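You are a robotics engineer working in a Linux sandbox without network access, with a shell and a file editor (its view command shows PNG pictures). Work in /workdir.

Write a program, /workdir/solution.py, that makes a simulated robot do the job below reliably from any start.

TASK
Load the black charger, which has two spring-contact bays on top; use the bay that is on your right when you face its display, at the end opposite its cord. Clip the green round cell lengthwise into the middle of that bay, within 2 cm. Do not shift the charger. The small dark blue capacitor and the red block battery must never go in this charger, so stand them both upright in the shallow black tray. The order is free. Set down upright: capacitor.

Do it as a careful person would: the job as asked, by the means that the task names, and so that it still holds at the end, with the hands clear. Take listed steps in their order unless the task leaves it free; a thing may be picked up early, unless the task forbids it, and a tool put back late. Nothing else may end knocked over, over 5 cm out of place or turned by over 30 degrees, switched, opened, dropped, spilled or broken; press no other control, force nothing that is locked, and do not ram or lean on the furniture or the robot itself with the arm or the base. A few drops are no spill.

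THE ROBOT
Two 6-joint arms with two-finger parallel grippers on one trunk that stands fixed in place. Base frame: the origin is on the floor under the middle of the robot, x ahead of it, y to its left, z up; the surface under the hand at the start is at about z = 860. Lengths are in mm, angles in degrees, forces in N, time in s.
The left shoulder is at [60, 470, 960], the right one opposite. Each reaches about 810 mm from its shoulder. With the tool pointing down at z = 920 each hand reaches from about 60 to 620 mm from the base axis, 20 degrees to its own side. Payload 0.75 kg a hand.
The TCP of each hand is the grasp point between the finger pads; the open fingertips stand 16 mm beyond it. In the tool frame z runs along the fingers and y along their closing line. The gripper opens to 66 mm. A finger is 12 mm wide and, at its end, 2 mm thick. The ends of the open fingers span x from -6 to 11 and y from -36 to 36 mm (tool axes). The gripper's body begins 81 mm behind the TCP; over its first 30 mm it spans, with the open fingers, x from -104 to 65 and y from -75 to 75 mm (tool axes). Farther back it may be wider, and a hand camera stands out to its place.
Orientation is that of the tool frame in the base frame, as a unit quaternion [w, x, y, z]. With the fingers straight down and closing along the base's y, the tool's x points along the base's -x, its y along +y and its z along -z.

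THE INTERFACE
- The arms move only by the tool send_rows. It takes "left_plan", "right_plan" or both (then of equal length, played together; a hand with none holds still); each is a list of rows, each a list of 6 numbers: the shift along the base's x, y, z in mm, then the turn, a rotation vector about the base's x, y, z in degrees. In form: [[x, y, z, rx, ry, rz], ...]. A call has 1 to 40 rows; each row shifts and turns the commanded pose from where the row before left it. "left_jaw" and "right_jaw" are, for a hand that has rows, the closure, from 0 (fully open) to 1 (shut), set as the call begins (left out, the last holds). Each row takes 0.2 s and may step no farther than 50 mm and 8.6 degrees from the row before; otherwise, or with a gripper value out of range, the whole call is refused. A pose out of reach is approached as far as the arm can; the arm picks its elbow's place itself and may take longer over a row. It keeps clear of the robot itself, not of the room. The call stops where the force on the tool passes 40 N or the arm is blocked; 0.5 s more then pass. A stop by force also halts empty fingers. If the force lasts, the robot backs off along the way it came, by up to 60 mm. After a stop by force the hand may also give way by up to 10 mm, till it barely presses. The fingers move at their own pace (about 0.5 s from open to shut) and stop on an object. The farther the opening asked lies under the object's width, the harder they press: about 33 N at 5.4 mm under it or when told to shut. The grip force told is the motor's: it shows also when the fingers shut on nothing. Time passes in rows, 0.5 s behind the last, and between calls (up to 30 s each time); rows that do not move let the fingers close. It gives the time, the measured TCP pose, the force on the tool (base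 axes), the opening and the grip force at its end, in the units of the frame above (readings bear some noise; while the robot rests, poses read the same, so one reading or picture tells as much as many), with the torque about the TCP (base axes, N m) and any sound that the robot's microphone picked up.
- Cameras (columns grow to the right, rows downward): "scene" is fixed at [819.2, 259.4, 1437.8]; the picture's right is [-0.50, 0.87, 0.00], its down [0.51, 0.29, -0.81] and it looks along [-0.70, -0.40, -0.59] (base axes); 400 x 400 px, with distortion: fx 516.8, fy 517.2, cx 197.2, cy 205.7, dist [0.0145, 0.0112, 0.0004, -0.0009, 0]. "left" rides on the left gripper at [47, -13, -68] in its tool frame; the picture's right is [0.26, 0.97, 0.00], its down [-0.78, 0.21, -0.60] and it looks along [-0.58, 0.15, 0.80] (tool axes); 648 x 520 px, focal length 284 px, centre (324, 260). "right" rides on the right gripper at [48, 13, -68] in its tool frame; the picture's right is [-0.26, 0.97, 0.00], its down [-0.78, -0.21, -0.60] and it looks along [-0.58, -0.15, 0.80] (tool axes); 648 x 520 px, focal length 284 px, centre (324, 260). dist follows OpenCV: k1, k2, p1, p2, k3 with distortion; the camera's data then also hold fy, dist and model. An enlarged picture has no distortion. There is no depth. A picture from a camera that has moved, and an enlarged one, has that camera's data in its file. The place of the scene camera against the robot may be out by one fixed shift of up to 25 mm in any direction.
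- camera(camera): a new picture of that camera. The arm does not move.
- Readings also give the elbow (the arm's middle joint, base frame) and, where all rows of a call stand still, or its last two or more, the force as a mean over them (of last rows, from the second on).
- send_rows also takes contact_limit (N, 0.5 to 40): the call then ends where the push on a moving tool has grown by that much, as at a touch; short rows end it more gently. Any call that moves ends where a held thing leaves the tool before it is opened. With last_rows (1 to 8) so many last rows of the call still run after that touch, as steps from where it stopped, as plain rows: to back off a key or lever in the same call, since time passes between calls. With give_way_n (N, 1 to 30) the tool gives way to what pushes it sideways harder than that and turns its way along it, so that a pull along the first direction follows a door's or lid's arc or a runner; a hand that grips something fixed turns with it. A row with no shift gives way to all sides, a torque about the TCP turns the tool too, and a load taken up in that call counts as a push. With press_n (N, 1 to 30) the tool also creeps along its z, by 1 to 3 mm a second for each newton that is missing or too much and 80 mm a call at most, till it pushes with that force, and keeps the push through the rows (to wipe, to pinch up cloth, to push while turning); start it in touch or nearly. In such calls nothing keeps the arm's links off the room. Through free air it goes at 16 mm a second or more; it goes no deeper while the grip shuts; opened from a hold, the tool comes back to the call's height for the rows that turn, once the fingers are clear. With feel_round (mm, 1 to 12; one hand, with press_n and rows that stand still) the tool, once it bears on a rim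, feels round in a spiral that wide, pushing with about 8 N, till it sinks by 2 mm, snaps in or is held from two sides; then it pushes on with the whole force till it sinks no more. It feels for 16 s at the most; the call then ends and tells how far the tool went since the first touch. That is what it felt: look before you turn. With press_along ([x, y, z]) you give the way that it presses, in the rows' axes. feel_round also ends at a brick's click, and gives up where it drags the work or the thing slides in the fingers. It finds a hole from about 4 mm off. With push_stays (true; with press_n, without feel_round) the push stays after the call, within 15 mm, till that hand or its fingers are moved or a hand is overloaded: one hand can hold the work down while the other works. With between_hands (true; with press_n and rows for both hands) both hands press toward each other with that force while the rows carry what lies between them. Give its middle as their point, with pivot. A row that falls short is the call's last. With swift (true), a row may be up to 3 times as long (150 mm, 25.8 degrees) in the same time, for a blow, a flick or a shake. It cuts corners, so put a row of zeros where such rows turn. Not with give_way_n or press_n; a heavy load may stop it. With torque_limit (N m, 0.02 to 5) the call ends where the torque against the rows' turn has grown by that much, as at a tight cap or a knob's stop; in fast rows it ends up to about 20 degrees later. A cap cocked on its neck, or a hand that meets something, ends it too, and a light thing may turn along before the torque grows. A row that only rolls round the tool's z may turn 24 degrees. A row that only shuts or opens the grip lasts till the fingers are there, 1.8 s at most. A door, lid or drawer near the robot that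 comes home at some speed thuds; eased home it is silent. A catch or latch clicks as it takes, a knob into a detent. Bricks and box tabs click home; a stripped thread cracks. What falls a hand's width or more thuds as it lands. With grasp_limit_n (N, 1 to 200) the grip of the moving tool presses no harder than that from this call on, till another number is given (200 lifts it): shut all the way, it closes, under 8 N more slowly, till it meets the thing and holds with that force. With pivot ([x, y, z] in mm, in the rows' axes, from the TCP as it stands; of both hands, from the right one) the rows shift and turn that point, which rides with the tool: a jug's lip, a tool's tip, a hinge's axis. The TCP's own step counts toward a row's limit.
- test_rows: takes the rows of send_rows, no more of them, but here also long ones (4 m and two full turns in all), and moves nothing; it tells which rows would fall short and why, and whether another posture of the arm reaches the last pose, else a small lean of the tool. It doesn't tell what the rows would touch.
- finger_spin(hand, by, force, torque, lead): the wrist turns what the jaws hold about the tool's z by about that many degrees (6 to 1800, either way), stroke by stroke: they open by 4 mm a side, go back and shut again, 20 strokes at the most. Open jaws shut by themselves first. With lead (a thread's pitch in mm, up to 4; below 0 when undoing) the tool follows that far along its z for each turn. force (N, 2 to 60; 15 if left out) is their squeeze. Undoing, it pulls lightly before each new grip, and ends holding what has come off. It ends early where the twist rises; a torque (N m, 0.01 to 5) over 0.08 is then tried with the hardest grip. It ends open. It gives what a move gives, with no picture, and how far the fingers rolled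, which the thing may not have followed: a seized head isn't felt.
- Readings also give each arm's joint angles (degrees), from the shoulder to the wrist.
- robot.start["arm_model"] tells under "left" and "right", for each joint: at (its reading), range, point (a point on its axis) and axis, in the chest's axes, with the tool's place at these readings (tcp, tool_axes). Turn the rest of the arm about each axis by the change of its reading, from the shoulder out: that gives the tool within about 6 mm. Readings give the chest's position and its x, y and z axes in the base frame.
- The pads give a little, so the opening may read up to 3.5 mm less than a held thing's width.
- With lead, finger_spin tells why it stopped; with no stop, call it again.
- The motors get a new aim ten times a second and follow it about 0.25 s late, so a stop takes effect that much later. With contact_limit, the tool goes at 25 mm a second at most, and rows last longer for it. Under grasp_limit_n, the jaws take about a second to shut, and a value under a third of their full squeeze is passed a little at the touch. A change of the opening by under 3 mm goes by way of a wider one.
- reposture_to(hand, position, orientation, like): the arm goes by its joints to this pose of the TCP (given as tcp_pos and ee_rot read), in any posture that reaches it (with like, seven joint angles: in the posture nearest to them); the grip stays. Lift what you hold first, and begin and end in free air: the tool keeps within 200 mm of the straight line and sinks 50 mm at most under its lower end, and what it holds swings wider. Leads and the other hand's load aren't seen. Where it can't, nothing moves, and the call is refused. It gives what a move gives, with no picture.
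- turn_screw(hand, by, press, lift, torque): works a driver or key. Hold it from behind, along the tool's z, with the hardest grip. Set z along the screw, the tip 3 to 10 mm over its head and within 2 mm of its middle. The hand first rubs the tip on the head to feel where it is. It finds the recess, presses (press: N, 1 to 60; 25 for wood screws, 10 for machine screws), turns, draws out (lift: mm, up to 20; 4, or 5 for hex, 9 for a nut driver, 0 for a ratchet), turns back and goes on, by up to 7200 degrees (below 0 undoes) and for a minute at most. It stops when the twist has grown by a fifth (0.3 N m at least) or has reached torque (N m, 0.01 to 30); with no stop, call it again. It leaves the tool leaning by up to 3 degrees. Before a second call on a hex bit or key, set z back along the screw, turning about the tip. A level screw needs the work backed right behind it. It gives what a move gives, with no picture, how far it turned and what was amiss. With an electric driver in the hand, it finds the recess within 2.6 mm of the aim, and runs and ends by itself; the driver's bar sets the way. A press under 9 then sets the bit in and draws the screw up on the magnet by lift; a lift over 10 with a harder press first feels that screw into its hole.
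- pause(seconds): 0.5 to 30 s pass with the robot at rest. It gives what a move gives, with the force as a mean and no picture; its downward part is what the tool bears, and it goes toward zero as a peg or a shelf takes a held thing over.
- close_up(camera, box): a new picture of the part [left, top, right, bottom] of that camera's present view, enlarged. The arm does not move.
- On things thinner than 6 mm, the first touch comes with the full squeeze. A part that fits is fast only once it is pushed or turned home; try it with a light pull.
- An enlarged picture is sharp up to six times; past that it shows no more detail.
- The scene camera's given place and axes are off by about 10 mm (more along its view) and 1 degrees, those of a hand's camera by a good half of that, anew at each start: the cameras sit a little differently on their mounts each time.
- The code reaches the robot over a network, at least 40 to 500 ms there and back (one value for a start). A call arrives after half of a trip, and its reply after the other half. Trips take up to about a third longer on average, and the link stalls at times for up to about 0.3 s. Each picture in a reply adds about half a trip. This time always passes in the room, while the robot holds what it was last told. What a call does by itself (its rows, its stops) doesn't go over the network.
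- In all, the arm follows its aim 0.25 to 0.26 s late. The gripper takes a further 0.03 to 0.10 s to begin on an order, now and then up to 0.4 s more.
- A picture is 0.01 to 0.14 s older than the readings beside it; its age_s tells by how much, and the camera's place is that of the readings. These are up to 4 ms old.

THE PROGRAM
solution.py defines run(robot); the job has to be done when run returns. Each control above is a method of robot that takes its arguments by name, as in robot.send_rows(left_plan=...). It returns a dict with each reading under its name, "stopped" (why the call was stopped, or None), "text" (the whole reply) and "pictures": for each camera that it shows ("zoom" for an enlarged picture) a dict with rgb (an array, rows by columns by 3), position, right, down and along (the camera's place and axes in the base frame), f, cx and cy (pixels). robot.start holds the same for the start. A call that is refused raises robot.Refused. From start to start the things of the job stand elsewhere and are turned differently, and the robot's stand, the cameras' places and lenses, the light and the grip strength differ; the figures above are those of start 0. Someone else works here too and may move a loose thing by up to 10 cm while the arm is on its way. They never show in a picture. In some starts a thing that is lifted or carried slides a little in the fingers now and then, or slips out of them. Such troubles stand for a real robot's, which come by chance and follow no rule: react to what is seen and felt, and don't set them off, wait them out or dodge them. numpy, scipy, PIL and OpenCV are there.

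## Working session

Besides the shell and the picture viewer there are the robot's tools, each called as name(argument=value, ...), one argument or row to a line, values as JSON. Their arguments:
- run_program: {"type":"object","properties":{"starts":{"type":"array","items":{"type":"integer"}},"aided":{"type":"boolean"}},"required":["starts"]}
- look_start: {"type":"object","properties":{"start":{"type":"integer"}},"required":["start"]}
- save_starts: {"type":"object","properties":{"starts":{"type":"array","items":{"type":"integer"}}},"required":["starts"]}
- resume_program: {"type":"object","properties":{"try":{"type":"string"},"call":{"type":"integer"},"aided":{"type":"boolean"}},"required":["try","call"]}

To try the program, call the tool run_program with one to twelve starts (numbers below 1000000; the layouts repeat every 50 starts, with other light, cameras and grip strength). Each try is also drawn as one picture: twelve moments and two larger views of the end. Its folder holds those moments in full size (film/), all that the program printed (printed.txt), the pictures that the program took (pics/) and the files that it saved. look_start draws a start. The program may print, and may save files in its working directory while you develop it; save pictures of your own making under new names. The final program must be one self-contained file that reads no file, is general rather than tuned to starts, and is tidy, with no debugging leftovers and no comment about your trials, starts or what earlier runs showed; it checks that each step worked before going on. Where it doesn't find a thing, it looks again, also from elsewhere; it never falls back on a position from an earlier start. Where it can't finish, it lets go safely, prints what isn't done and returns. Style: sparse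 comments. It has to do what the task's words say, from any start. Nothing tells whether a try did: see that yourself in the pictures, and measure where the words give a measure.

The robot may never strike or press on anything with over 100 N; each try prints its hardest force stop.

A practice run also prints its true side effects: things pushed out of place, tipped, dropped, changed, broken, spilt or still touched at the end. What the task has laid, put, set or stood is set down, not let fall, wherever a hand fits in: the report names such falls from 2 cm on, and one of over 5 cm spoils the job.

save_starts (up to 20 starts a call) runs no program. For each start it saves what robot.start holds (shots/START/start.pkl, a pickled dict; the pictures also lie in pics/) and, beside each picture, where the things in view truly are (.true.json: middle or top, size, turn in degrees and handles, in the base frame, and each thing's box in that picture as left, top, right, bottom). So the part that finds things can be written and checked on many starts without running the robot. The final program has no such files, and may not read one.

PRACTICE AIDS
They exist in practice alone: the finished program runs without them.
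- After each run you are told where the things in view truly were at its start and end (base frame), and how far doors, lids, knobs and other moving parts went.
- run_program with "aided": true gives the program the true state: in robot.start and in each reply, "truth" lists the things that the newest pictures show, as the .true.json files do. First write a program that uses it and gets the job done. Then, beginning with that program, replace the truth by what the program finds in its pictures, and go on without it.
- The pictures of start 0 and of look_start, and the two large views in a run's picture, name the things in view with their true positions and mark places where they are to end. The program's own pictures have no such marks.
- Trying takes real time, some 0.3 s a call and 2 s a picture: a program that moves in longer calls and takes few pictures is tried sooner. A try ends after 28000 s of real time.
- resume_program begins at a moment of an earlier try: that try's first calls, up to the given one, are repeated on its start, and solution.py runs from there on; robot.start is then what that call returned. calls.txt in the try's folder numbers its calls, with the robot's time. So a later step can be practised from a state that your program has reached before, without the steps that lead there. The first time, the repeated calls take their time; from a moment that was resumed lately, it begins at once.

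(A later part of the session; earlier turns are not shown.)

```bash
cd /workdir; cat src/80_job.py
```

```text
# ---------------------------------------------------------------- the job

ROUNDS, ATTEMPTS = 4, 5


class Job:
    def __init__(self, robot):
        self.room, self.troubled = Room(robot), False
        self.done = dict.fromkeys(self.room.things, False)

    def fixture_for(self, thing):
        return self.room.charger if isinstance(thing, Cell) else self.room.tray

    def over_bay(self, thing):
        """Whether it is the cell, lying plus to plus along the right bay, clipped in or not."""
        charger = self.room.charger
        offset = (thing.pose.p - charger.seated.p) @ charger.pose.R
        aligned = angle_between(thing.pose.R[:, 2], charger.seated.R[:, 2]) < 25
        return isinstance(thing, Cell) and aligned and np.all(np.abs(offset) < (5, 7, 10))

    def rise(self, cell):
        """How far the cell's higher end stands above its seat."""
        return cell.pose.p[2] + 22 * abs(cell.pose.R[2, 2]) - self.room.charger.seated.p[2]

    def arrived(self, thing):
        if isinstance(thing, Cell):
            return thing.clipped and self.over_bay(thing) and self.rise(thing) < 7
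        return thing.upright and self.room.tray.covers(thing.pose.p, -10)

    def inspect(self, thing):
        """Finds a thing; near its goal, it and the goal are measured from the same place."""
        room, fixture = self.room, self.fixture_for(thing)
        if thing.pose is None or not fixture.covers(thing.pose.p):
            room.search(thing)
            if not fixture.covers(thing.pose.p, 15):
                return
        arm = room.busy
        if arm and np.linalg.norm(arm.tip.p - thing.pose.p) < 140 and room.sight(arm, fixture, fixture.pose.p) and room.spot(arm, thing):
            return
        arm = room.nearest_arm(fixture.pose.p)
        for yaw in (0, -70, 65):
            if room.view_fixture(arm, fixture, fixture.pose.p, yaw, 185) and room.spot(arm, thing):
                return
        room.find_fixture(arm, fixture)
        room.search(thing)

    def confirm(self, arm, thing, grasp, within, others=()):
        """The tip pose for a grasp after a new look, or None if the thing isn't where it was."""
        room, before = self.room, thing.pose
        view = room.look(arm)
        if not room.spot(arm, thing, view):
            room.search(thing)
            return None
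        for other in others:
            room.spot(arm, other, view, anywhere=False)
        planner = Planner(room, thing)
        tip, _ = planner.best(arm, planner.here(), grasp.pose, grasp.opening)
        if tip is not None and np.linalg.norm(thing.pose.p - before.p) < within and angle_between(tip.R[:, 1], arm.tip.R[:, 1]) < 25:
            return tip
        return None

    def reach(self, thing):
        """Puts an open hand round the thing, looking twice on the way; returns hand, grasp and the site to go to."""
        room = self.room
        for _ in range(6):
            arm, grasp, tip, site = Planner(room, thing).plan()
            thing.approaches.append(tip.R)
            room.travel(arm, arm.backed(tip, 75))
            tip = self.confirm(arm, thing, grasp, 18, [other for other in room.things if other is not thing])
            if tip is None:
                continue
            clear = thing.pose(thing.body)[:, 2].max() + 9 - tip.p[2]
            arm.move(arm.backed(tip, clear), **arm.jaw(grasp.opening))
            tip = self.confirm(arm, thing, grasp, 6)
            if tip is not None:
                arm.settle(arm.backed(tip, clear), 1.5, 3, vertical=0.3)
                arm.move(tip, speed=50)
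                arm.settle(tip, 1.3, 3)
                return arm, grasp, site
        raise Trouble(f"the {thing.name} never showed twice in the same place")

    def take(self, thing):
        arm, grasp, site = self.reach(thing)
        arm.grip(0, rows=3)
        if abs(arm.opening + 1.2 - grasp.width) > 3.5:
            raise Trouble(f"the fingers closed to {arm.opening:.0f} mm on the {thing.name}")
        self.touched(arm)
        held = arm.tip.inverse() @ thing.pose
        arm.load, arm.held = thing, Pose(held.p * [1, 0, 1], held.R)
        thing.approaches, thing.presses, thing.felt_home, thing.clipped = [], 0, False, False
        arm.move(arm.above(arm.tip, 15), speed=60)
        self.check_hold(arm)
        return arm, site

    def check_hold(self, arm):
        """Makes sure that the load is still between the fingers, and measures how it sits there."""
        room, thing = self.room, arm.load
        if arm.opening < 8:
            raise Trouble(f"the {thing.name} slipped out of the fingers")
        close = room.zoom(room.look(arm), arm.tip(arm.held(thing.body)), 12, at_load=True)
        close.pose = arm.mount
        fit = fit_edges(close, arm.held, thing.edges, [4, 0.7, 4, 2, 8, 2], [5, 3, 1.5, 1])
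        if fit.share > 0.6 and fit.count > 12:
            arm.held = fit.pose
        return fit

    def target(self, arm, site):
        """The tip pose that leaves the load on a site, as things stand now."""
        planner = Planner(self.room, arm.load)
        site = site if site.kind == "bench" else planner.goal()
        for tilt in (0, 5, -5):
            tip, _ = planner.best(arm, site, arm.held.moved(degrees=Y * tilt).inverse(), arm.opening + 6)
            if tip is not None:
                return planner, tip
        raise Trouble(f"the {arm.name} hand can't set the {arm.load.name} down as it holds it")

    def carry(self, arm, site):
        """Brings the load over a site and checks both; returns the tip pose that leaves it there."""
        room, fixture = self.room, self.fixture_for(arm.load)
        (planner, tip), found = self.target(arm, site), site.kind == "bench"
        for _ in range(4):
            first, last, bend = planner.route(arm, arm.held, tip)
            path = arm.line(arm.q, first, 80)
            arm.play(path + arm.line(path[-1], last, 100, bend))
            there = site.kind != "bench" and room.sight(arm, fixture, fixture.pose.p) or found
            if not there:
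                room.find_fixture(arm, fixture)
                found = True
            self.check_hold(arm)
            before, (planner, tip) = tip, self.target(arm, site)
            if there and np.linalg.norm(tip.p - before.p) < 12 and angle_between(tip.R[:, 0], before.R[:, 0]) < 20:
                return tip
        raise Trouble(f"the place for the {arm.load.name} keeps changing")

    def deliver(self, arm, site):
        thing, tip = arm.load, self.carry(arm, site)
        if site.kind == "bay":
            hover, snug = (tip.moved(self.room.charger.pose.R @ shift) for shift in ((0, -2, 7), (0, 2.8, -1)))
            arm.move(hover, speed=50)
            arm.settle(hover, 0.8, 5, vertical=0.2)
            arm.move(tip, snug, speed=30)
        else:
            arm.move(tip.moved(Z * 9), speed=60)
            arm.settle(tip.moved(Z * 9), 2.5, 2, vertical=0.3)
            arm.move(tip.moved(-Z * 2.5), speed=30)
        thing.pose = arm.tip @ arm.held
        thing.relays += site.kind == "bench"
        self.let_go(arm, 5 if site.kind == "bay" else 10)

    def touched(self, arm):
        for fixture in (self.room.charger, self.room.tray):
            if fixture.covers(arm.tip.p, 20):
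                self.room.unsettle(fixture)

    def let_go(self, arm, gap):
        arm.load = None
        self.touched(arm)
        arm.grip(arm.opening + gap, rows=2)
        arm.move(arm.backed(arm.tip, 32), speed=60)
        arm.move(arm.backed(arm.tip, 35), **arm.jaw(FULL_OPENING))

    def see_in_bay(self, arm, cell):
        room = self.room
        if not (room.sight(arm, room.charger, room.charger.pose.p) and room.spot(arm, cell) and self.over_bay(cell)):
            raise Trouble("the cell doesn't show in the bay")

    def press(self, cell):
        """Pushes both ends of the cell down, the higher one first, with a fingertip on either side of its back."""
        room, felt_before = self.room, cell.felt_home
        arm, middle = Planner(room, cell).plan_press()
        hold = room.charger.seated.inverse() @ middle
        room.travel(arm, arm.backed(middle, 60))
        self.see_in_bay(arm, cell)
        seated, slope = room.charger.seated, cell.pose.R[2, 2]
        high = seated.R[:, 2] * np.copysign(1, slope)
        pushes = [(high, np.clip(cell.pose.p[2] + 14 * abs(slope) - seated.p[2], 0, 9)), (-high, 0)]
        cell.felt_home = all([self.push_home(arm, (seated @ hold).moved(14 * end), -end, rise) for end, rise in pushes])
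        cell.clipped = cell.felt_home and felt_before
        arm.move(arm.backed(middle, 60), **arm.jaw(FULL_OPENING))
        self.see_in_bay(arm, cell)
        cell.clipped |= cell.felt_home and self.rise(cell) < 3.3

    def push_home(self, arm, home, inward, rise):
        """Pushes harder and harder, and towards the cell's middle; tells whether the tips came to rest at `home`."""
        arm.move(home.moved(Z * 15), speed=60, **arm.jaw(STRADDLE))
        arm.settle(home.moved(Z * 15), 1.0, 4, vertical=0.2)
        path = arm.line(arm.q, home.moved(Z * rise), 30)
        try:
            arm.play(path)
            for force in range(4, 20, 3):
                rise = min(rise, max(arm.tip.p[2] - home.p[2], 0))
                path += arm.line(path[-1], home.moved(Z * rise), 60)[-1:]
                arm.play(path[-1:] * 2, push=force * (0.25 * inward - Z), aimed=path[-2])
                if arm.tip.p[2] < home.p[2] + 1 or arm.opening > STRADDLE + 3.5:
                    break
            left = arm.tip.p[2] - home.p[2]
            arm.play(path[-1:] * 2, aimed=path[-1])
        except Trouble:
            left = arm.tip.p[2] - home.p[2]
        self.touched(arm)
        arm.move(arm.above(arm.tip, home.p[2] + 16 - arm.tip.p[2]), speed=40, **arm.jaw(STRADDLE + 7))
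        return -3.5 < left < 1.5

    def recover(self):
        """After trouble: sets down what is held, and takes the hand clear."""
        arm = self.room.busy
        if arm is None:
            return
        arm.send([np.zeros(6)] * 2)
        if arm.load and arm.opening > 8:
            try:
                return self.deliver(arm, Planner(self.room, arm.load).bench())
            except Trouble as trouble:
                report(trouble)
            arm.send([np.zeros(6)] * 2)
        if arm.load and arm.opening > 8:
            self.lower_load(arm)
        if arm.tip.p[2] < CRUISE - 15:
            self.let_go(arm, 8)
        arm.load = None

    def lower_load(self, arm):
        """Lowers the load onto whatever lies under it."""
        room, pose = self.room, arm.tip @ arm.held
        floor = max([TABLE] + [fixture.floor for fixture in (room.tray, room.charger) if fixture.covers(pose.p)])
        arm.move(arm.tip.moved(Z * (floor - 2 - arm.load.bottom(pose))), speed=30)

    def attempt(self, step, *arguments):
        """Runs a step, after clearing up the trouble of the one before; returns its result, or None."""
        try:
            if self.troubled:
                self.recover()
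            self.troubled = False
            return step(*arguments)
        except Exception as trouble:
            report(trouble)
            self.troubled = not self.troubled or any(arm.load for arm in self.room.arms)
            return None

    def check(self, thing):
        self.done[thing] = False
        self.inspect(thing)
        self.done[thing] = self.arrived(thing)
        return True

    def worth_pressing(self, cell):
        """No press helps a cell whose minus end lies on top of the spring's tab."""
        on_tab = self.room.charger.pose.inverse()(cell.pose.p)[1] < -3
        return self.over_bay(cell) and cell.presses < (3 if cell.felt_home else 0 if on_tab else 2)

    def advance(self, thing):
        if self.worth_pressing(thing):
            thing.presses += 1
            self.press(thing)
        else:
            self.deliver(*self.take(thing))

    def finish(self, thing):
        """Works on a thing until a look shows it where it belongs; tells whether the first look already did."""
        for count in range(ATTEMPTS + 1):
            if self.attempt(self.check, thing) is None:
                break
            if self.done[thing]:
                return count == 0
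            if count < ATTEMPTS:
                self.attempt(self.advance, thing)
        return False

    def work(self):
        """Goes over the three things till a whole round finds nothing to do."""
        room = self.room
        if not (self.attempt(room.calibrate) or self.attempt(room.calibrate)):
            return
        for thing in room.things[::-1]:
            self.attempt(room.search, thing)
        for _ in range(ROUNDS):
            if all([self.finish(thing) for thing in room.things]):
                break


def report(trouble):
    print(trouble)


def run(robot):
    job = Job(robot)
    job.work()
    for _ in range(2):
        if job.room.busy:
            job.attempt(job.room.park, job.room.busy)
    for thing, done in job.done.items():
        print(f"{'Done' if done else 'NOT done'}: the {thing.name} in the {job.fixture_for(thing).name}")
```

```bash
cd /workdir; cat src/10_geom.py src/30_arm.py src/70_plan.py
```

```text
"""Clips the green cell into the charger's right bay and stands the capacitor and the block battery in the tray."""
import functools
import itertools

import cv2
import numpy as np
from scipy.spatial.transform import Rotation

X, Y, Z = np.eye(3)
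TABLE = 860.0
HANDS = ("left", "right")


class Trouble(Exception):
    pass


# ---------------------------------------------------------------- geometry

def unit(v):
    v = np.asarray(v, float)
    return v / np.maximum(np.linalg.norm(v, axis=-1, keepdims=True), 1e-12)


def turn(degrees):
    """Rotation matrix of a rotation vector in degrees."""
    v = np.radians(np.asarray(degrees, float))
    x, y, z = unit(v)
    angle, k = np.linalg.norm(v), np.array([[0, -z, y], [z, 0, -x], [-y, x, 0]])
    return np.eye(3) + np.sin(angle) * k + (1 - np.cos(angle)) * k @ k


def turn_of(matrix):
    return Rotation.from_matrix(matrix).as_rotvec(degrees=True)


def angle_between(a, b):
    return np.degrees(np.arccos(np.clip(np.sum(unit(a) * unit(b), axis=-1), -1, 1)))


def turn_between(a, b):
    return turn(unit(np.cross(a, b)) * angle_between(a, b))


def heading(v):
    return np.degrees(np.arctan2(v[1], v[0]))


class Pose:
    def __init__(self, p=(0, 0, 0), R=np.eye(3)):
        self.p, self.R = np.array(p, float), np.array(R, float)

    def __matmul__(self, other):
        return Pose(self.R @ other.p + self.p, self.R @ other.R)

    def __call__(self, points):
        return np.asarray(points, float) @ self.R.T + self.p

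    def inverse(self):
        return Pose(-self.R.T @ self.p, self.R.T)

    def moved(self, shift=(0, 0, 0), degrees=(0, 0, 0)):
        return Pose(self.p + shift, turn(degrees) @ self.R)

    def step_to(self, other):
        return np.r_[other.p - self.p, turn_of(other.R @ self.R.T)]


class Box:
    def __init__(self, pose, low, high):
        self.pose, self.low, self.high = pose, np.array(low, float), np.array(high, float)
        self.top = pose(box_corners(low, high))[:, 2].max()

    def distance(self, points):
        local = (points - self.pose.p) @ self.pose.R
        return np.linalg.norm(np.maximum(np.maximum(local - self.high, self.low - local), 0), axis=-1)


def level_grid(low, high, z, step):
    x, y = np.meshgrid(np.arange(low[0], high[0], step), np.arange(low[1], high[1], step))
    return np.dstack([x, y, np.full_like(x, z, dtype=float)])


def box_corners(low, high):
    return np.array(list(itertools.product(*zip(low, high))), float)


def ring(radius, z, count=24):
    a = np.linspace(0, 2 * np.pi, count, endpoint=False)
    return np.c_[radius * np.cos(a), radius * np.sin(a), np.full(count, z)]


def rounded_rectangle(half_x, half_y, radius, z):
    arc = ring(radius, z, 16) @ turn(Z * 11.25).T
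    return arc + np.sign(arc) * [half_x - radius, half_y - radius, 0]



# ---------------------------------------------------------------- arms

JOINTS = [0, 1, 3, 4, 5, 6]
DOWN = turn(Y * 180)
TIP_AT = np.array([3.5, 0.0, 17.0])
FULL_OPENING = 66.0
LONGEST_STRETCH = 583.0
STIFFNESS = np.radians([100, 265, 227, 40, 50, 15]) * 1000


def finger(opening, side, height=62.0):
    """Corners of one finger in the tip frame, whose origin lies between the fingertips."""
    return np.array([(x, side * (opening / 2 + y), -h) for h in (0, height)
                     for x in (5 + 0.194 * h, -5 - 0.353 * h) for y in (0.1 * h, 1.6 + 0.457 * h)])


def knuckle(opening, side):
    """The rounded base of a finger."""
    section = np.vstack([ring(19, 0, 12)[:, :2] + [2, -66], [[-40, -55], [-40, -100]]])
    return np.array([(x, side * (opening / 2 + y), z) for x, z in section for y in (11, 66)])


class Arm:
    """Kinematics and motion of one arm. Poses are true poses of the tip frame; joint angles are as read."""

    def __init__(self, robot, name):
        self.robot, self.name, self.sign = robot, name, 1 if name == "left" else -1
        model = robot.start["arm_model"][name]
        chest = Pose(robot.start["chest position"], np.transpose(robot.start["chest axes"]))
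        self.at, self.range = np.array(model["at"])[JOINTS], np.array(model["range"])[JOINTS]
        self.pivots = chest(np.array(model["point"])[JOINTS])
        self.axes = unit(np.array(model["axis"])[JOINTS] @ chest.R.T)
        self.rest = chest @ Pose(model["tcp"], Rotation.from_matrix(np.transpose(model["tool_axes"])).as_matrix())
        self.shoulder, self.waist_sign = self.pivots[1], np.sign(self.axes[0, 2])
        self.roll_sign = np.sign(self.axes[5] @ self.rest.R[:, 2])
        self.errors = np.zeros(12)
        self.play_side, self.push, self.halted = np.zeros(6), np.zeros(3), None
        self.load, self.held = None, None
        self.read(robot.start)
        self.mount = self.tip.inverse() @ camera_pose(robot.start["pictures"][name])

    def read(self, reply):
        w, x, y, z = reply[self.name + "_ee_rot"]
        pose = Pose(reply[self.name + "_tcp_pos"], Rotation.from_quat([x, y, z, w]).as_matrix())
        self.q = self.invert(pose, np.array(reply[self.name + "_joint angles"])[JOINTS])
        self.opening = reply[self.name + "_grip_width"]

    def chain(self, q):
        """TCP pose for joint angles, with each joint's axis and a point on it."""
        link, axes, pivots = Pose(), [], []
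        for axis, pivot, angle in zip(self.axes, self.pivots, q - self.at):
            axes.append(link.R @ axis)
            pivots.append(link(pivot))
            rotation = turn(axis * angle)
            link = link @ Pose(pivot - rotation @ pivot, rotation)
        return link @ self.rest, np.array(axes), np.array(pivots)

    def invert(self, goal, q):
        for _ in range(30):
            pose, axes, pivots = self.chain(q)
            miss = pose.step_to(goal) * [1, 1, 1, 3, 3, 3]
            if np.abs(miss).max() < 0.01:
                break
            slopes = np.vstack([np.radians(np.cross(axes, pose.p - pivots)).T, 3 * axes.T])
            step = np.linalg.solve(slopes.T @ slopes + 1e-3 * np.eye(6), slopes.T @ miss)
            q = q + step * min(1, 20 / np.abs(step).max())
        return q

    def tip_at(self, q, errors=None):
        errors = self.errors if errors is None else errors
        return self.chain(q + errors[:6])[0] @ Pose(TIP_AT + errors[6:9], turn(errors[9:]))

    @property
    def tip(self):
        return self.tip_at(self.q)

    def solve(self, pose, seed=None):
        """Joint angles for a tip pose, or None where the arm can't take it."""
        tcp = pose @ Pose(TIP_AT + self.errors[6:9], turn(self.errors[9:])).inverse()
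        if seed is None:
            seed = np.array([self.waist_sign * heading(tcp.p - self.shoulder), 15, 75, 0, 80, 0])
            seed[5] = turn_of(self.chain(seed)[0].R.T @ tcp.R)[2] * self.roll_sign
            q = self.invert(tcp, seed) - self.errors[:6]
            q[5] = (q[5] + 180) % 360 - 180
        else:
            q = self.invert(tcp, seed + self.errors[:6]) - self.errors[:6]
        exact = np.abs(self.tip_at(q).step_to(pose)).max() < 0.5
        return q if exact and np.all(q > self.range[:, 0] + 4) and np.all(q < self.range[:, 1] - 4) else None

    def posture(self, positions, rotations):
        """For tip poses: the distance from shoulder to wrist, the wrist's bend, and how far it is rolled either way."""
        pointing = rotations[..., 2]
        span = positions - pointing * (200 + TIP_AT[2]) - self.shoulder
        stretch = np.linalg.norm(span, axis=-1)
        upper, lower = (np.linalg.norm(self.pivots[2] - self.pivots[end]) for end in (1, 4))
        droop = np.arccos(np.clip((lower ** 2 + stretch ** 2 - upper ** 2) / (2 * lower * stretch), -1, 1))[..., None]
        forearm = np.cos(droop) * unit(span) + np.sin(droop) * unit(np.cross(span, np.cross(span, Z)))
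        roll = angle_between(np.cross(forearm, pointing), rotations[..., 1])
        return stretch, angle_between(forearm, pointing) - self.errors[4], roll

    def above(self, pose, height, way=Z):
        """A pose raised by a height along a way; drawn in or leant back where the arm couldn't take it otherwise."""
        limit = max(self.posture(pose.p, pose.R)[0], LONGEST_STRETCH - 10)
        pose, inward = pose.moved(way * height / way[2]), unit((self.shoulder - pose.p) * [1, 1, 0])
        pose = pose.moved(1.08 * max(self.posture(pose.p, pose.R)[0] - limit, 0) * inward)
        for _ in range(20):
            if self.posture(pose.p, pose.R)[1] > 120:
                pose = pose.moved(degrees=np.cross(Z, inward))
        return pose

    def backed(self, pose, height):
        return self.above(pose, height, pose.R[:, 2])

    def aim(self, q, side, push):
        """The command that holds the joints at q against their sag and friction while the tip pushes with a force."""
        pose, axes, pivots = self.chain(q)
        wrist, hand = (-np.cross(axes, lever)[:, 2] for lever in ((pivots[4] - pivots) / 100, pose.R[:, 2]))
        sag = wrist * [0, 0.25, 0.16, 0, 0, 0] + hand * [0, 0.35, 0, 0.75, 0.72, 0]
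        play = np.array([0.14, 0.52 + 0.14 * wrist[1], 0.42, 0.12, 0.28, 0.12])
        strain = np.cross(axes, pose(TIP_AT) - pivots) @ push / STIFFNESS
        return self.chain(q - sag + side * play + strain)[0]

    def line(self, q, goal, speed, bend=np.zeros(3)):
        """Joint angles along a line to a tip pose, one set for each row; the wrist rolls the way its range allows."""
        start = self.tip_at(q)
        end = self.solve(goal, q if np.linalg.norm(start.step_to(goal)[3:]) < 30 else None)
        if end is None:
            raise Trouble(f"the {self.name} hand can't reach {goal.p.round()}")
        roll = turn_of((turn_between(start.R[:, 2], goal.R[:, 2]) @ start.R).T @ goal.R)[2]
        by_joints = (end[5] - q[5]) * self.roll_sign - (end[0] - q[0]) * self.waist_sign
        roll += 360 * round((by_joints - roll) / 360)
        lean = turn_of(goal.R @ turn(-Z * roll) @ start.R.T)
        rows = max(np.linalg.norm(goal.p - start.p + 3 * bend) / (0.2 * speed), (abs(roll) + np.linalg.norm(lean)) / 7)
        shares = np.linspace(0, 1, int(rows) + 2)[1:]
        if rows > 1:
            shares = np.r_[shares[0] / 3, shares[:-1], 1 - shares[0] / 3, 1]
        path = [q]
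        for t in shares:
            pose = Pose(start.p + t * (goal.p - start.p + 4 * (1 - t) * bend), turn(t * lean) @ start.R @ turn(Z * t * roll))
            step = self.solve(pose, path[-1])
            if step is None:
                return [q + t * (end - q) for t in shares]
            path.append(step)
        return path[1:]

    def send(self, rows, **options):
        reply = self.robot.send_rows(**{self.name + "_plan": [[float(v) for v in row] for row in rows]}, **options)
        self.read(reply)
        return reply

    def play(self, path, push=np.zeros(3), aimed=None, **options):
        """Sends a path of joint angles as rows; along it the tip's push goes over to the given force (N).

        `aimed` are the joint angles last aimed at, for a hand that something keeps from getting there."""
        q, side = self.q if aimed is None else aimed, self.play_side
        command, rows = self.halted or self.aim(q, side, self.push), []
        for point, force in zip(path, np.linspace(self.push, push, len(path) + 1)[1:]):
            side = np.where(np.abs(point - q) > 0.04, np.sign(point - q), side)
            target, q = self.aim(point, side, force), point
            step = command.step_to(target)
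            parts = int(max(np.linalg.norm(step[:3]) / 49, np.linalg.norm(step[3:]) / 8.5)) + 1
            rows += [step / parts] * parts
            command = target
        self.play_side, self.push, self.halted = side, push, None
        for first in range(0, len(rows), 40):
            stopped = self.send(rows[first:first + 40], **options)["stopped"]
            if stopped:
                self.play_side, self.push, self.halted = np.zeros(6), np.zeros(3), self.chain(self.q)[0]
                raise Trouble(f"the {self.name} hand was stopped: {stopped}")

    def move(self, *goals, speed=150.0, **options):
        path = [self.q]
        for goal in goals:
            path += self.line(path[-1], goal, speed)
        self.play(path[1:], **options)

    def nudge(self, miss, weights):
        """One small correction, by those joints that spoil it least with their friction."""
        _, axes, pivots = self.chain(self.q)
        slopes = np.vstack([np.radians(np.cross(axes, self.tip.p - pivots)).T, axes.T]) * weights[:, None]
        choices = []
        for moving in itertools.product((0, 1), repeat=6):
            used = slopes * moving
            step = np.linalg.solve(used.T @ used + 0.01 * np.eye(6), used.T @ miss)
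            scatter = np.where(step * self.play_side > 0, 0.05, [0.1, 0.2, 0.25, 0.12, 0.15, 0.12])
            choices.append((np.sum((miss - used @ step) ** 2) + np.sum((used * scatter) ** 2), step))
        self.play([self.q + min(choices, key=lambda choice: choice[0])[1]])

    def settle(self, goal, within, tries, vertical=0.7):
        """Corrects what the soft joints left over; `vertical` is how much the height counts."""
        weights = np.array([1, 1, vertical, 0.5, 0.5, 0.5])
        for _ in range(tries):
            miss = self.tip.step_to(goal) * weights
            if np.linalg.norm(miss) > within:
                self.nudge(miss, weights)

    def jaw(self, opening):
        return {self.name + "_jaw": float(np.clip(1 - opening / FULL_OPENING, 0, 1))}

    def grip(self, opening, rows=1, **options):
        self.send([np.zeros(6)] * rows, **self.jaw(opening), **options)


# ---------------------------------------------------------------- planning

def hand_points(arm, opening):
    """Points on the fingers, and points on the rest of the hand, in the tip frame."""
    fingers = [(x, side * (opening / 2 + y), -h) for side in (1, -1) for h in (0, 5, 11, 18, 26, 34, 42, 50)
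               for x in np.linspace(-5 - 0.353 * h, 5 + 0.194 * h, 3) for y in (0.1 * h, 2 + 0.457 * h)]
    knuckles = [(x, side * (opening / 2 + y), z) for side in (1, -1) for y in (30, 62) for x, z in ((-20, -55), (2, -48), (20, -62))]
    body = level_grid((-107, -75), (62, 76), -98, 1)[::30, ::28].reshape(-1, 3)
    camera = arm.mount(level_grid((-22, -22), (23, 23), 0, 22).reshape(-1, 3))
    return np.array(fingers), np.vstack([knuckles, body, camera])


class Site:
    """Poses that a thing may take on one surface, in each of its symmetric turns, with a cost for choosing each."""

    def __init__(self, kind, floor, thing, choices):
        self.kind, self.floor = kind, floor
        self.positions = np.array([pose.p for pose, _ in choices for _ in thing.turns])
        self.rotations = np.array([pose.R @ spin for pose, _ in choices for spin in thing.turns])
        self.costs = np.repeat([float(cost) for _, cost in choices], len(thing.turns))


class Planner:
    """Chooses hand, grasp and route for one thing, among the obstacles known at this moment."""

    def __init__(self, room, thing):
        self.room, self.thing, self.heights = room, thing, room.heights()
        self.others = [Box(t.pose, t.low, t.high) for t in room.things if t is not thing and t.pose is not None]
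        self.boxes = self.others + room.tray.walls() + [room.charger.box]

    def clearance(self, points, floor=TABLE):
        gaps = [box.distance(points).min(axis=-1) for box in self.boxes if box.top > floor + 5]
        return np.min(gaps + [np.full(len(points), 99)], axis=0)

    def in_clutter(self, points, margin=0.0):
        heights = self.room.clutter.read(self.heights, points)
        return (heights > 0) & (points[..., 2] < TABLE + heights + margin)

    def rate(self, arm, site, hold, opening):
        """Tip positions and rotations for a hold on each of a site's poses, with their costs."""
        positions, rotations = site.positions + site.rotations @ hold.p, site.rotations @ hold.R
        (stretch, bend, roll), lean = arm.posture(positions, rotations), angle_between(rotations[..., 2], -Z)
        cost = site.costs + (np.maximum(stretch - 545, 0) / 22) ** 2 + (np.maximum(bend - 100, 0) / 10) ** 2 + (lean / 25) ** 2
        cost += (rotations[:, 2, 1] / 0.2) ** 2 * (site.kind == "bay")
        if site.kind == "here":
            cost += 2 * np.maximum(sum(np.sum(rotations * tried, axis=(1, 2)) > 2.8 for tried in self.thing.approaches) - 2, 0)
        cost[(stretch > LONGEST_STRETCH) | (stretch < 270) | (lean > (58 if arm.load else 52))] = np.inf
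        cost[(bend < 12) | (bend > (119 if arm.load else 115)) | (roll > 156)] = np.inf
        left = np.isfinite(cost)
        if left.any():
            fingers, rest = (positions[left, None] + part @ rotations[left].transpose(0, 2, 1) for part in hand_points(arm, opening))
            gap = np.minimum(self.clearance(fingers, site.floor), self.clearance(rest, site.floor) - 4)
            air = np.minimum(fingers[..., 2].min(axis=1), rest[..., 2].min(axis=1) - 5) - site.floor
            crowding = (np.maximum(12 - gap, 0) / 5) ** 2 + 0.12 * self.in_clutter(np.hstack([fingers, rest])).sum(axis=1)
            cost[left] += np.where((gap < 2) | (air < -0.6), np.inf, crowding + 0.3 * np.maximum(2 - air, 0))
        swing = angle_between(rotations[..., 0], arm.tip.R[:, 0])
        return positions, rotations, cost + np.minimum(swing / 60, 0.25 + swing / 500)

    def best(self, arm, site, hold, opening):
        """The cheapest tip pose that the joints allow, with its cost."""
        positions, rotations, costs = self.rate(arm, site, hold, opening)
        for index in np.argsort(costs)[:6]:
            pose = Pose(positions[index], rotations[index])
            if np.isfinite(costs[index]) and arm.solve(pose) is not None:
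                return pose, costs[index]
        return None, np.inf

    def here(self):
        pose, room = self.thing.pose, self.room
        floors = [f.floor for f in (room.tray, room.charger) if f.covers(pose.p) and pose.p[2] > f.floor - 3]
        return Site("here", min(max(floors + [TABLE]), self.thing.bottom(pose) + 6 * bool(floors)), self.thing, [(pose, 0)])

    def resting(self, point, rotation, floor):
        return Pose((point[0], point[1], floor - self.thing.bottom(Pose(R=rotation))), rotation)

    def goal(self):
        charger, tray = self.room.charger, self.room.tray
        if isinstance(self.thing, Cell):
            choices = [(charger.in_bay(rise, 14), cost) for rise, cost in ((8, 0), (10, 1.5))]
            return Site("bay", charger.floor + 2, self.thing, choices)
        choices = []
        for x, y in itertools.product((-46, -32, 0, 32, 46), (-18, 0, 18)):
            point = tray.pose((x, y, 0))
            gap = min([box.distance(point) for box in self.others] + [99])
            cost = abs(y) / 15 + abs(abs(x) - 32) / 16 + max(60 - gap, 0) / 10 if gap > 28 else np.inf
            choices += [(self.resting(point, rotation, tray.floor), cost) for rotation in self.thing.stances]
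        return Site("tray", tray.floor, self.thing, sorted(choices, key=lambda choice: choice[1])[:4 * len(self.thing.stances)])

    def bench(self):
        """Places on the bare bench, best where both hands reach."""
        grid = self.room.clutter.points[0]
        free = cv2.distanceTransform(np.uint8(self.heights == 0), cv2.DIST_L2, 5) * self.room.clutter.step
        free = np.min([free] + [box.distance(grid) for box in self.boxes + [self.room.tray.box]], axis=0)
        reach = np.max([np.linalg.norm((grid - arm.shoulder)[..., :2], axis=-1) for arm in self.room.arms], axis=0)
        cost = (np.maximum(75 - free, 0) / 22) ** 2 + (np.maximum(reach - 520, 0) / 30) ** 2
        cost[free < 30] = np.inf
        if isinstance(self.thing, Cell):
            rotations = [turn(Z * yaw) @ self.room.charger.seated.R for yaw in range(-60, 61, 15)]
        else:
            rotations = self.thing.stances + [turn(Z * yaw) @ self.thing.pose.R for yaw in range(0, 360, 30) if not self.thing.upright]
        choices = []
        for _ in range(4):
            best = np.unravel_index(cost.argmin(), cost.shape)
            choices += [(self.resting(grid[best], rotation, TABLE), cost[best] / 2) for rotation in rotations]
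            cost[np.linalg.norm(grid - grid[best], axis=-1) < 45] = np.inf
        return Site("bench", TABLE, self.thing, choices)

    def plan(self):
        """Hand, grasp, tip pose and the site to go to: the goal, or a place on the bench from which a hand gets it there."""
        thing, here, goal = self.thing, self.here(), self.goal()
        ways = list(itertools.product(self.room.arms, thing.grasps))
        takes = {(arm, grasp): self.best(arm, here, grasp.pose, grasp.opening) for arm, grasp in ways}
        finish = {(arm, grasp): self.best(arm, goal, grasp.pose, grasp.width + 5)[1] + grasp.cost for arm, grasp in ways}
        options = [(takes[way][1] + finish[way], way, goal) for way in ways]
        detour = 4 + 3 * thing.relays
        if min(option[0] for option in options) > detour + 1:
            relay, turns = self.bench(), len(thing.turns)
            onward = np.min([self.rate(arm, relay, grasp.pose, grasp.opening)[2] + finish[arm, grasp] for arm, grasp in ways], axis=0)
            relay.costs = np.repeat(onward.reshape(-1, turns).min(axis=1), turns)
            for arm, grasp in ways:
                cost = takes[arm, grasp][1] + grasp.cost + detour
                if cost + relay.costs.min() < min(option[0] for option in options):
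                    options.append((cost + self.best(arm, relay, grasp.pose, grasp.width + 5)[1], (arm, grasp), relay))
        self.cost, way, site = min(options, key=lambda option: option[0])
        if not np.isfinite(self.cost):
            raise Trouble(f"no hand has a safe way to move the {thing.name}")
        return *way, takes[way][0], site

    def plan_press(self):
        """Hand and tip pose that push the cell onto its seat."""
        seat = Site("bay", self.room.charger.floor, self.thing, [(self.room.charger.seated, 0)])
        options = [(arm, *self.best(arm, seat, hold, STRADDLE)) for arm in self.room.arms for hold in self.thing.straddles]
        arm, tip, _ = min(options, key=lambda option: option[2] - (option[0] is self.room.busy))
        if tip is None:
            raise Trouble("no hand can press the cell home")
        return arm, tip

    def route(self, arm, held, goal):
        """The raised ends and the sideways bend of a carry: no higher than needed, and only the cell over the charger."""
        start, charger = arm.tip, self.room.charger
        load = held(np.vstack([self.thing.body, self.thing.paint[::3]]))
        points = np.vstack([load, *hand_points(arm, arm.opening)])
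        shares, aside, options = np.linspace(0, 1, 24), unit(np.cross(goal.p - start.p, Z)), []
        turned = np.array([points @ (turn(start.step_to(goal)[3:] * t) @ start.R).T for t in shares])
        for bend, height in itertools.product((0, -40, 40, -80, 80, -120, 120), (18, 28, 38, 48, 58, 70, 85)):
            ends = [arm.above(pose, max(TABLE + height - pose(load)[:, 2].min(), 12 * (pose is goal))) for pose in (start, goal)]
            track = np.linspace(ends[0].p, ends[1].p, len(shares)) + np.outer(4 * shares * (1 - shares), aside * bend)
            swept = track[:, None] + turned
            cost = height / 25 + abs(bend) / 60 + (np.maximum(14 - self.clearance(swept), 0).max() / 3) ** 2
            cost += 1.5 * self.in_clutter(swept, 10).any(axis=1).sum() ** 0.5
            cost += 50 * (arm.posture(track[12], turn_between(start.R[:, 2], start.R[:, 2] + goal.R[:, 2]) @ start.R)[0] > LONGEST_STRETCH)
            if not isinstance(self.thing, Cell):
                cost += (np.maximum(50 - charger.box.distance(track[3:] * [1, 1, 0] + Z * TABLE), 0).max() / 12) ** 2
            options.append((cost, *ends, aside * bend))
        return min(options, key=lambda option: option[0])[1:]
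```

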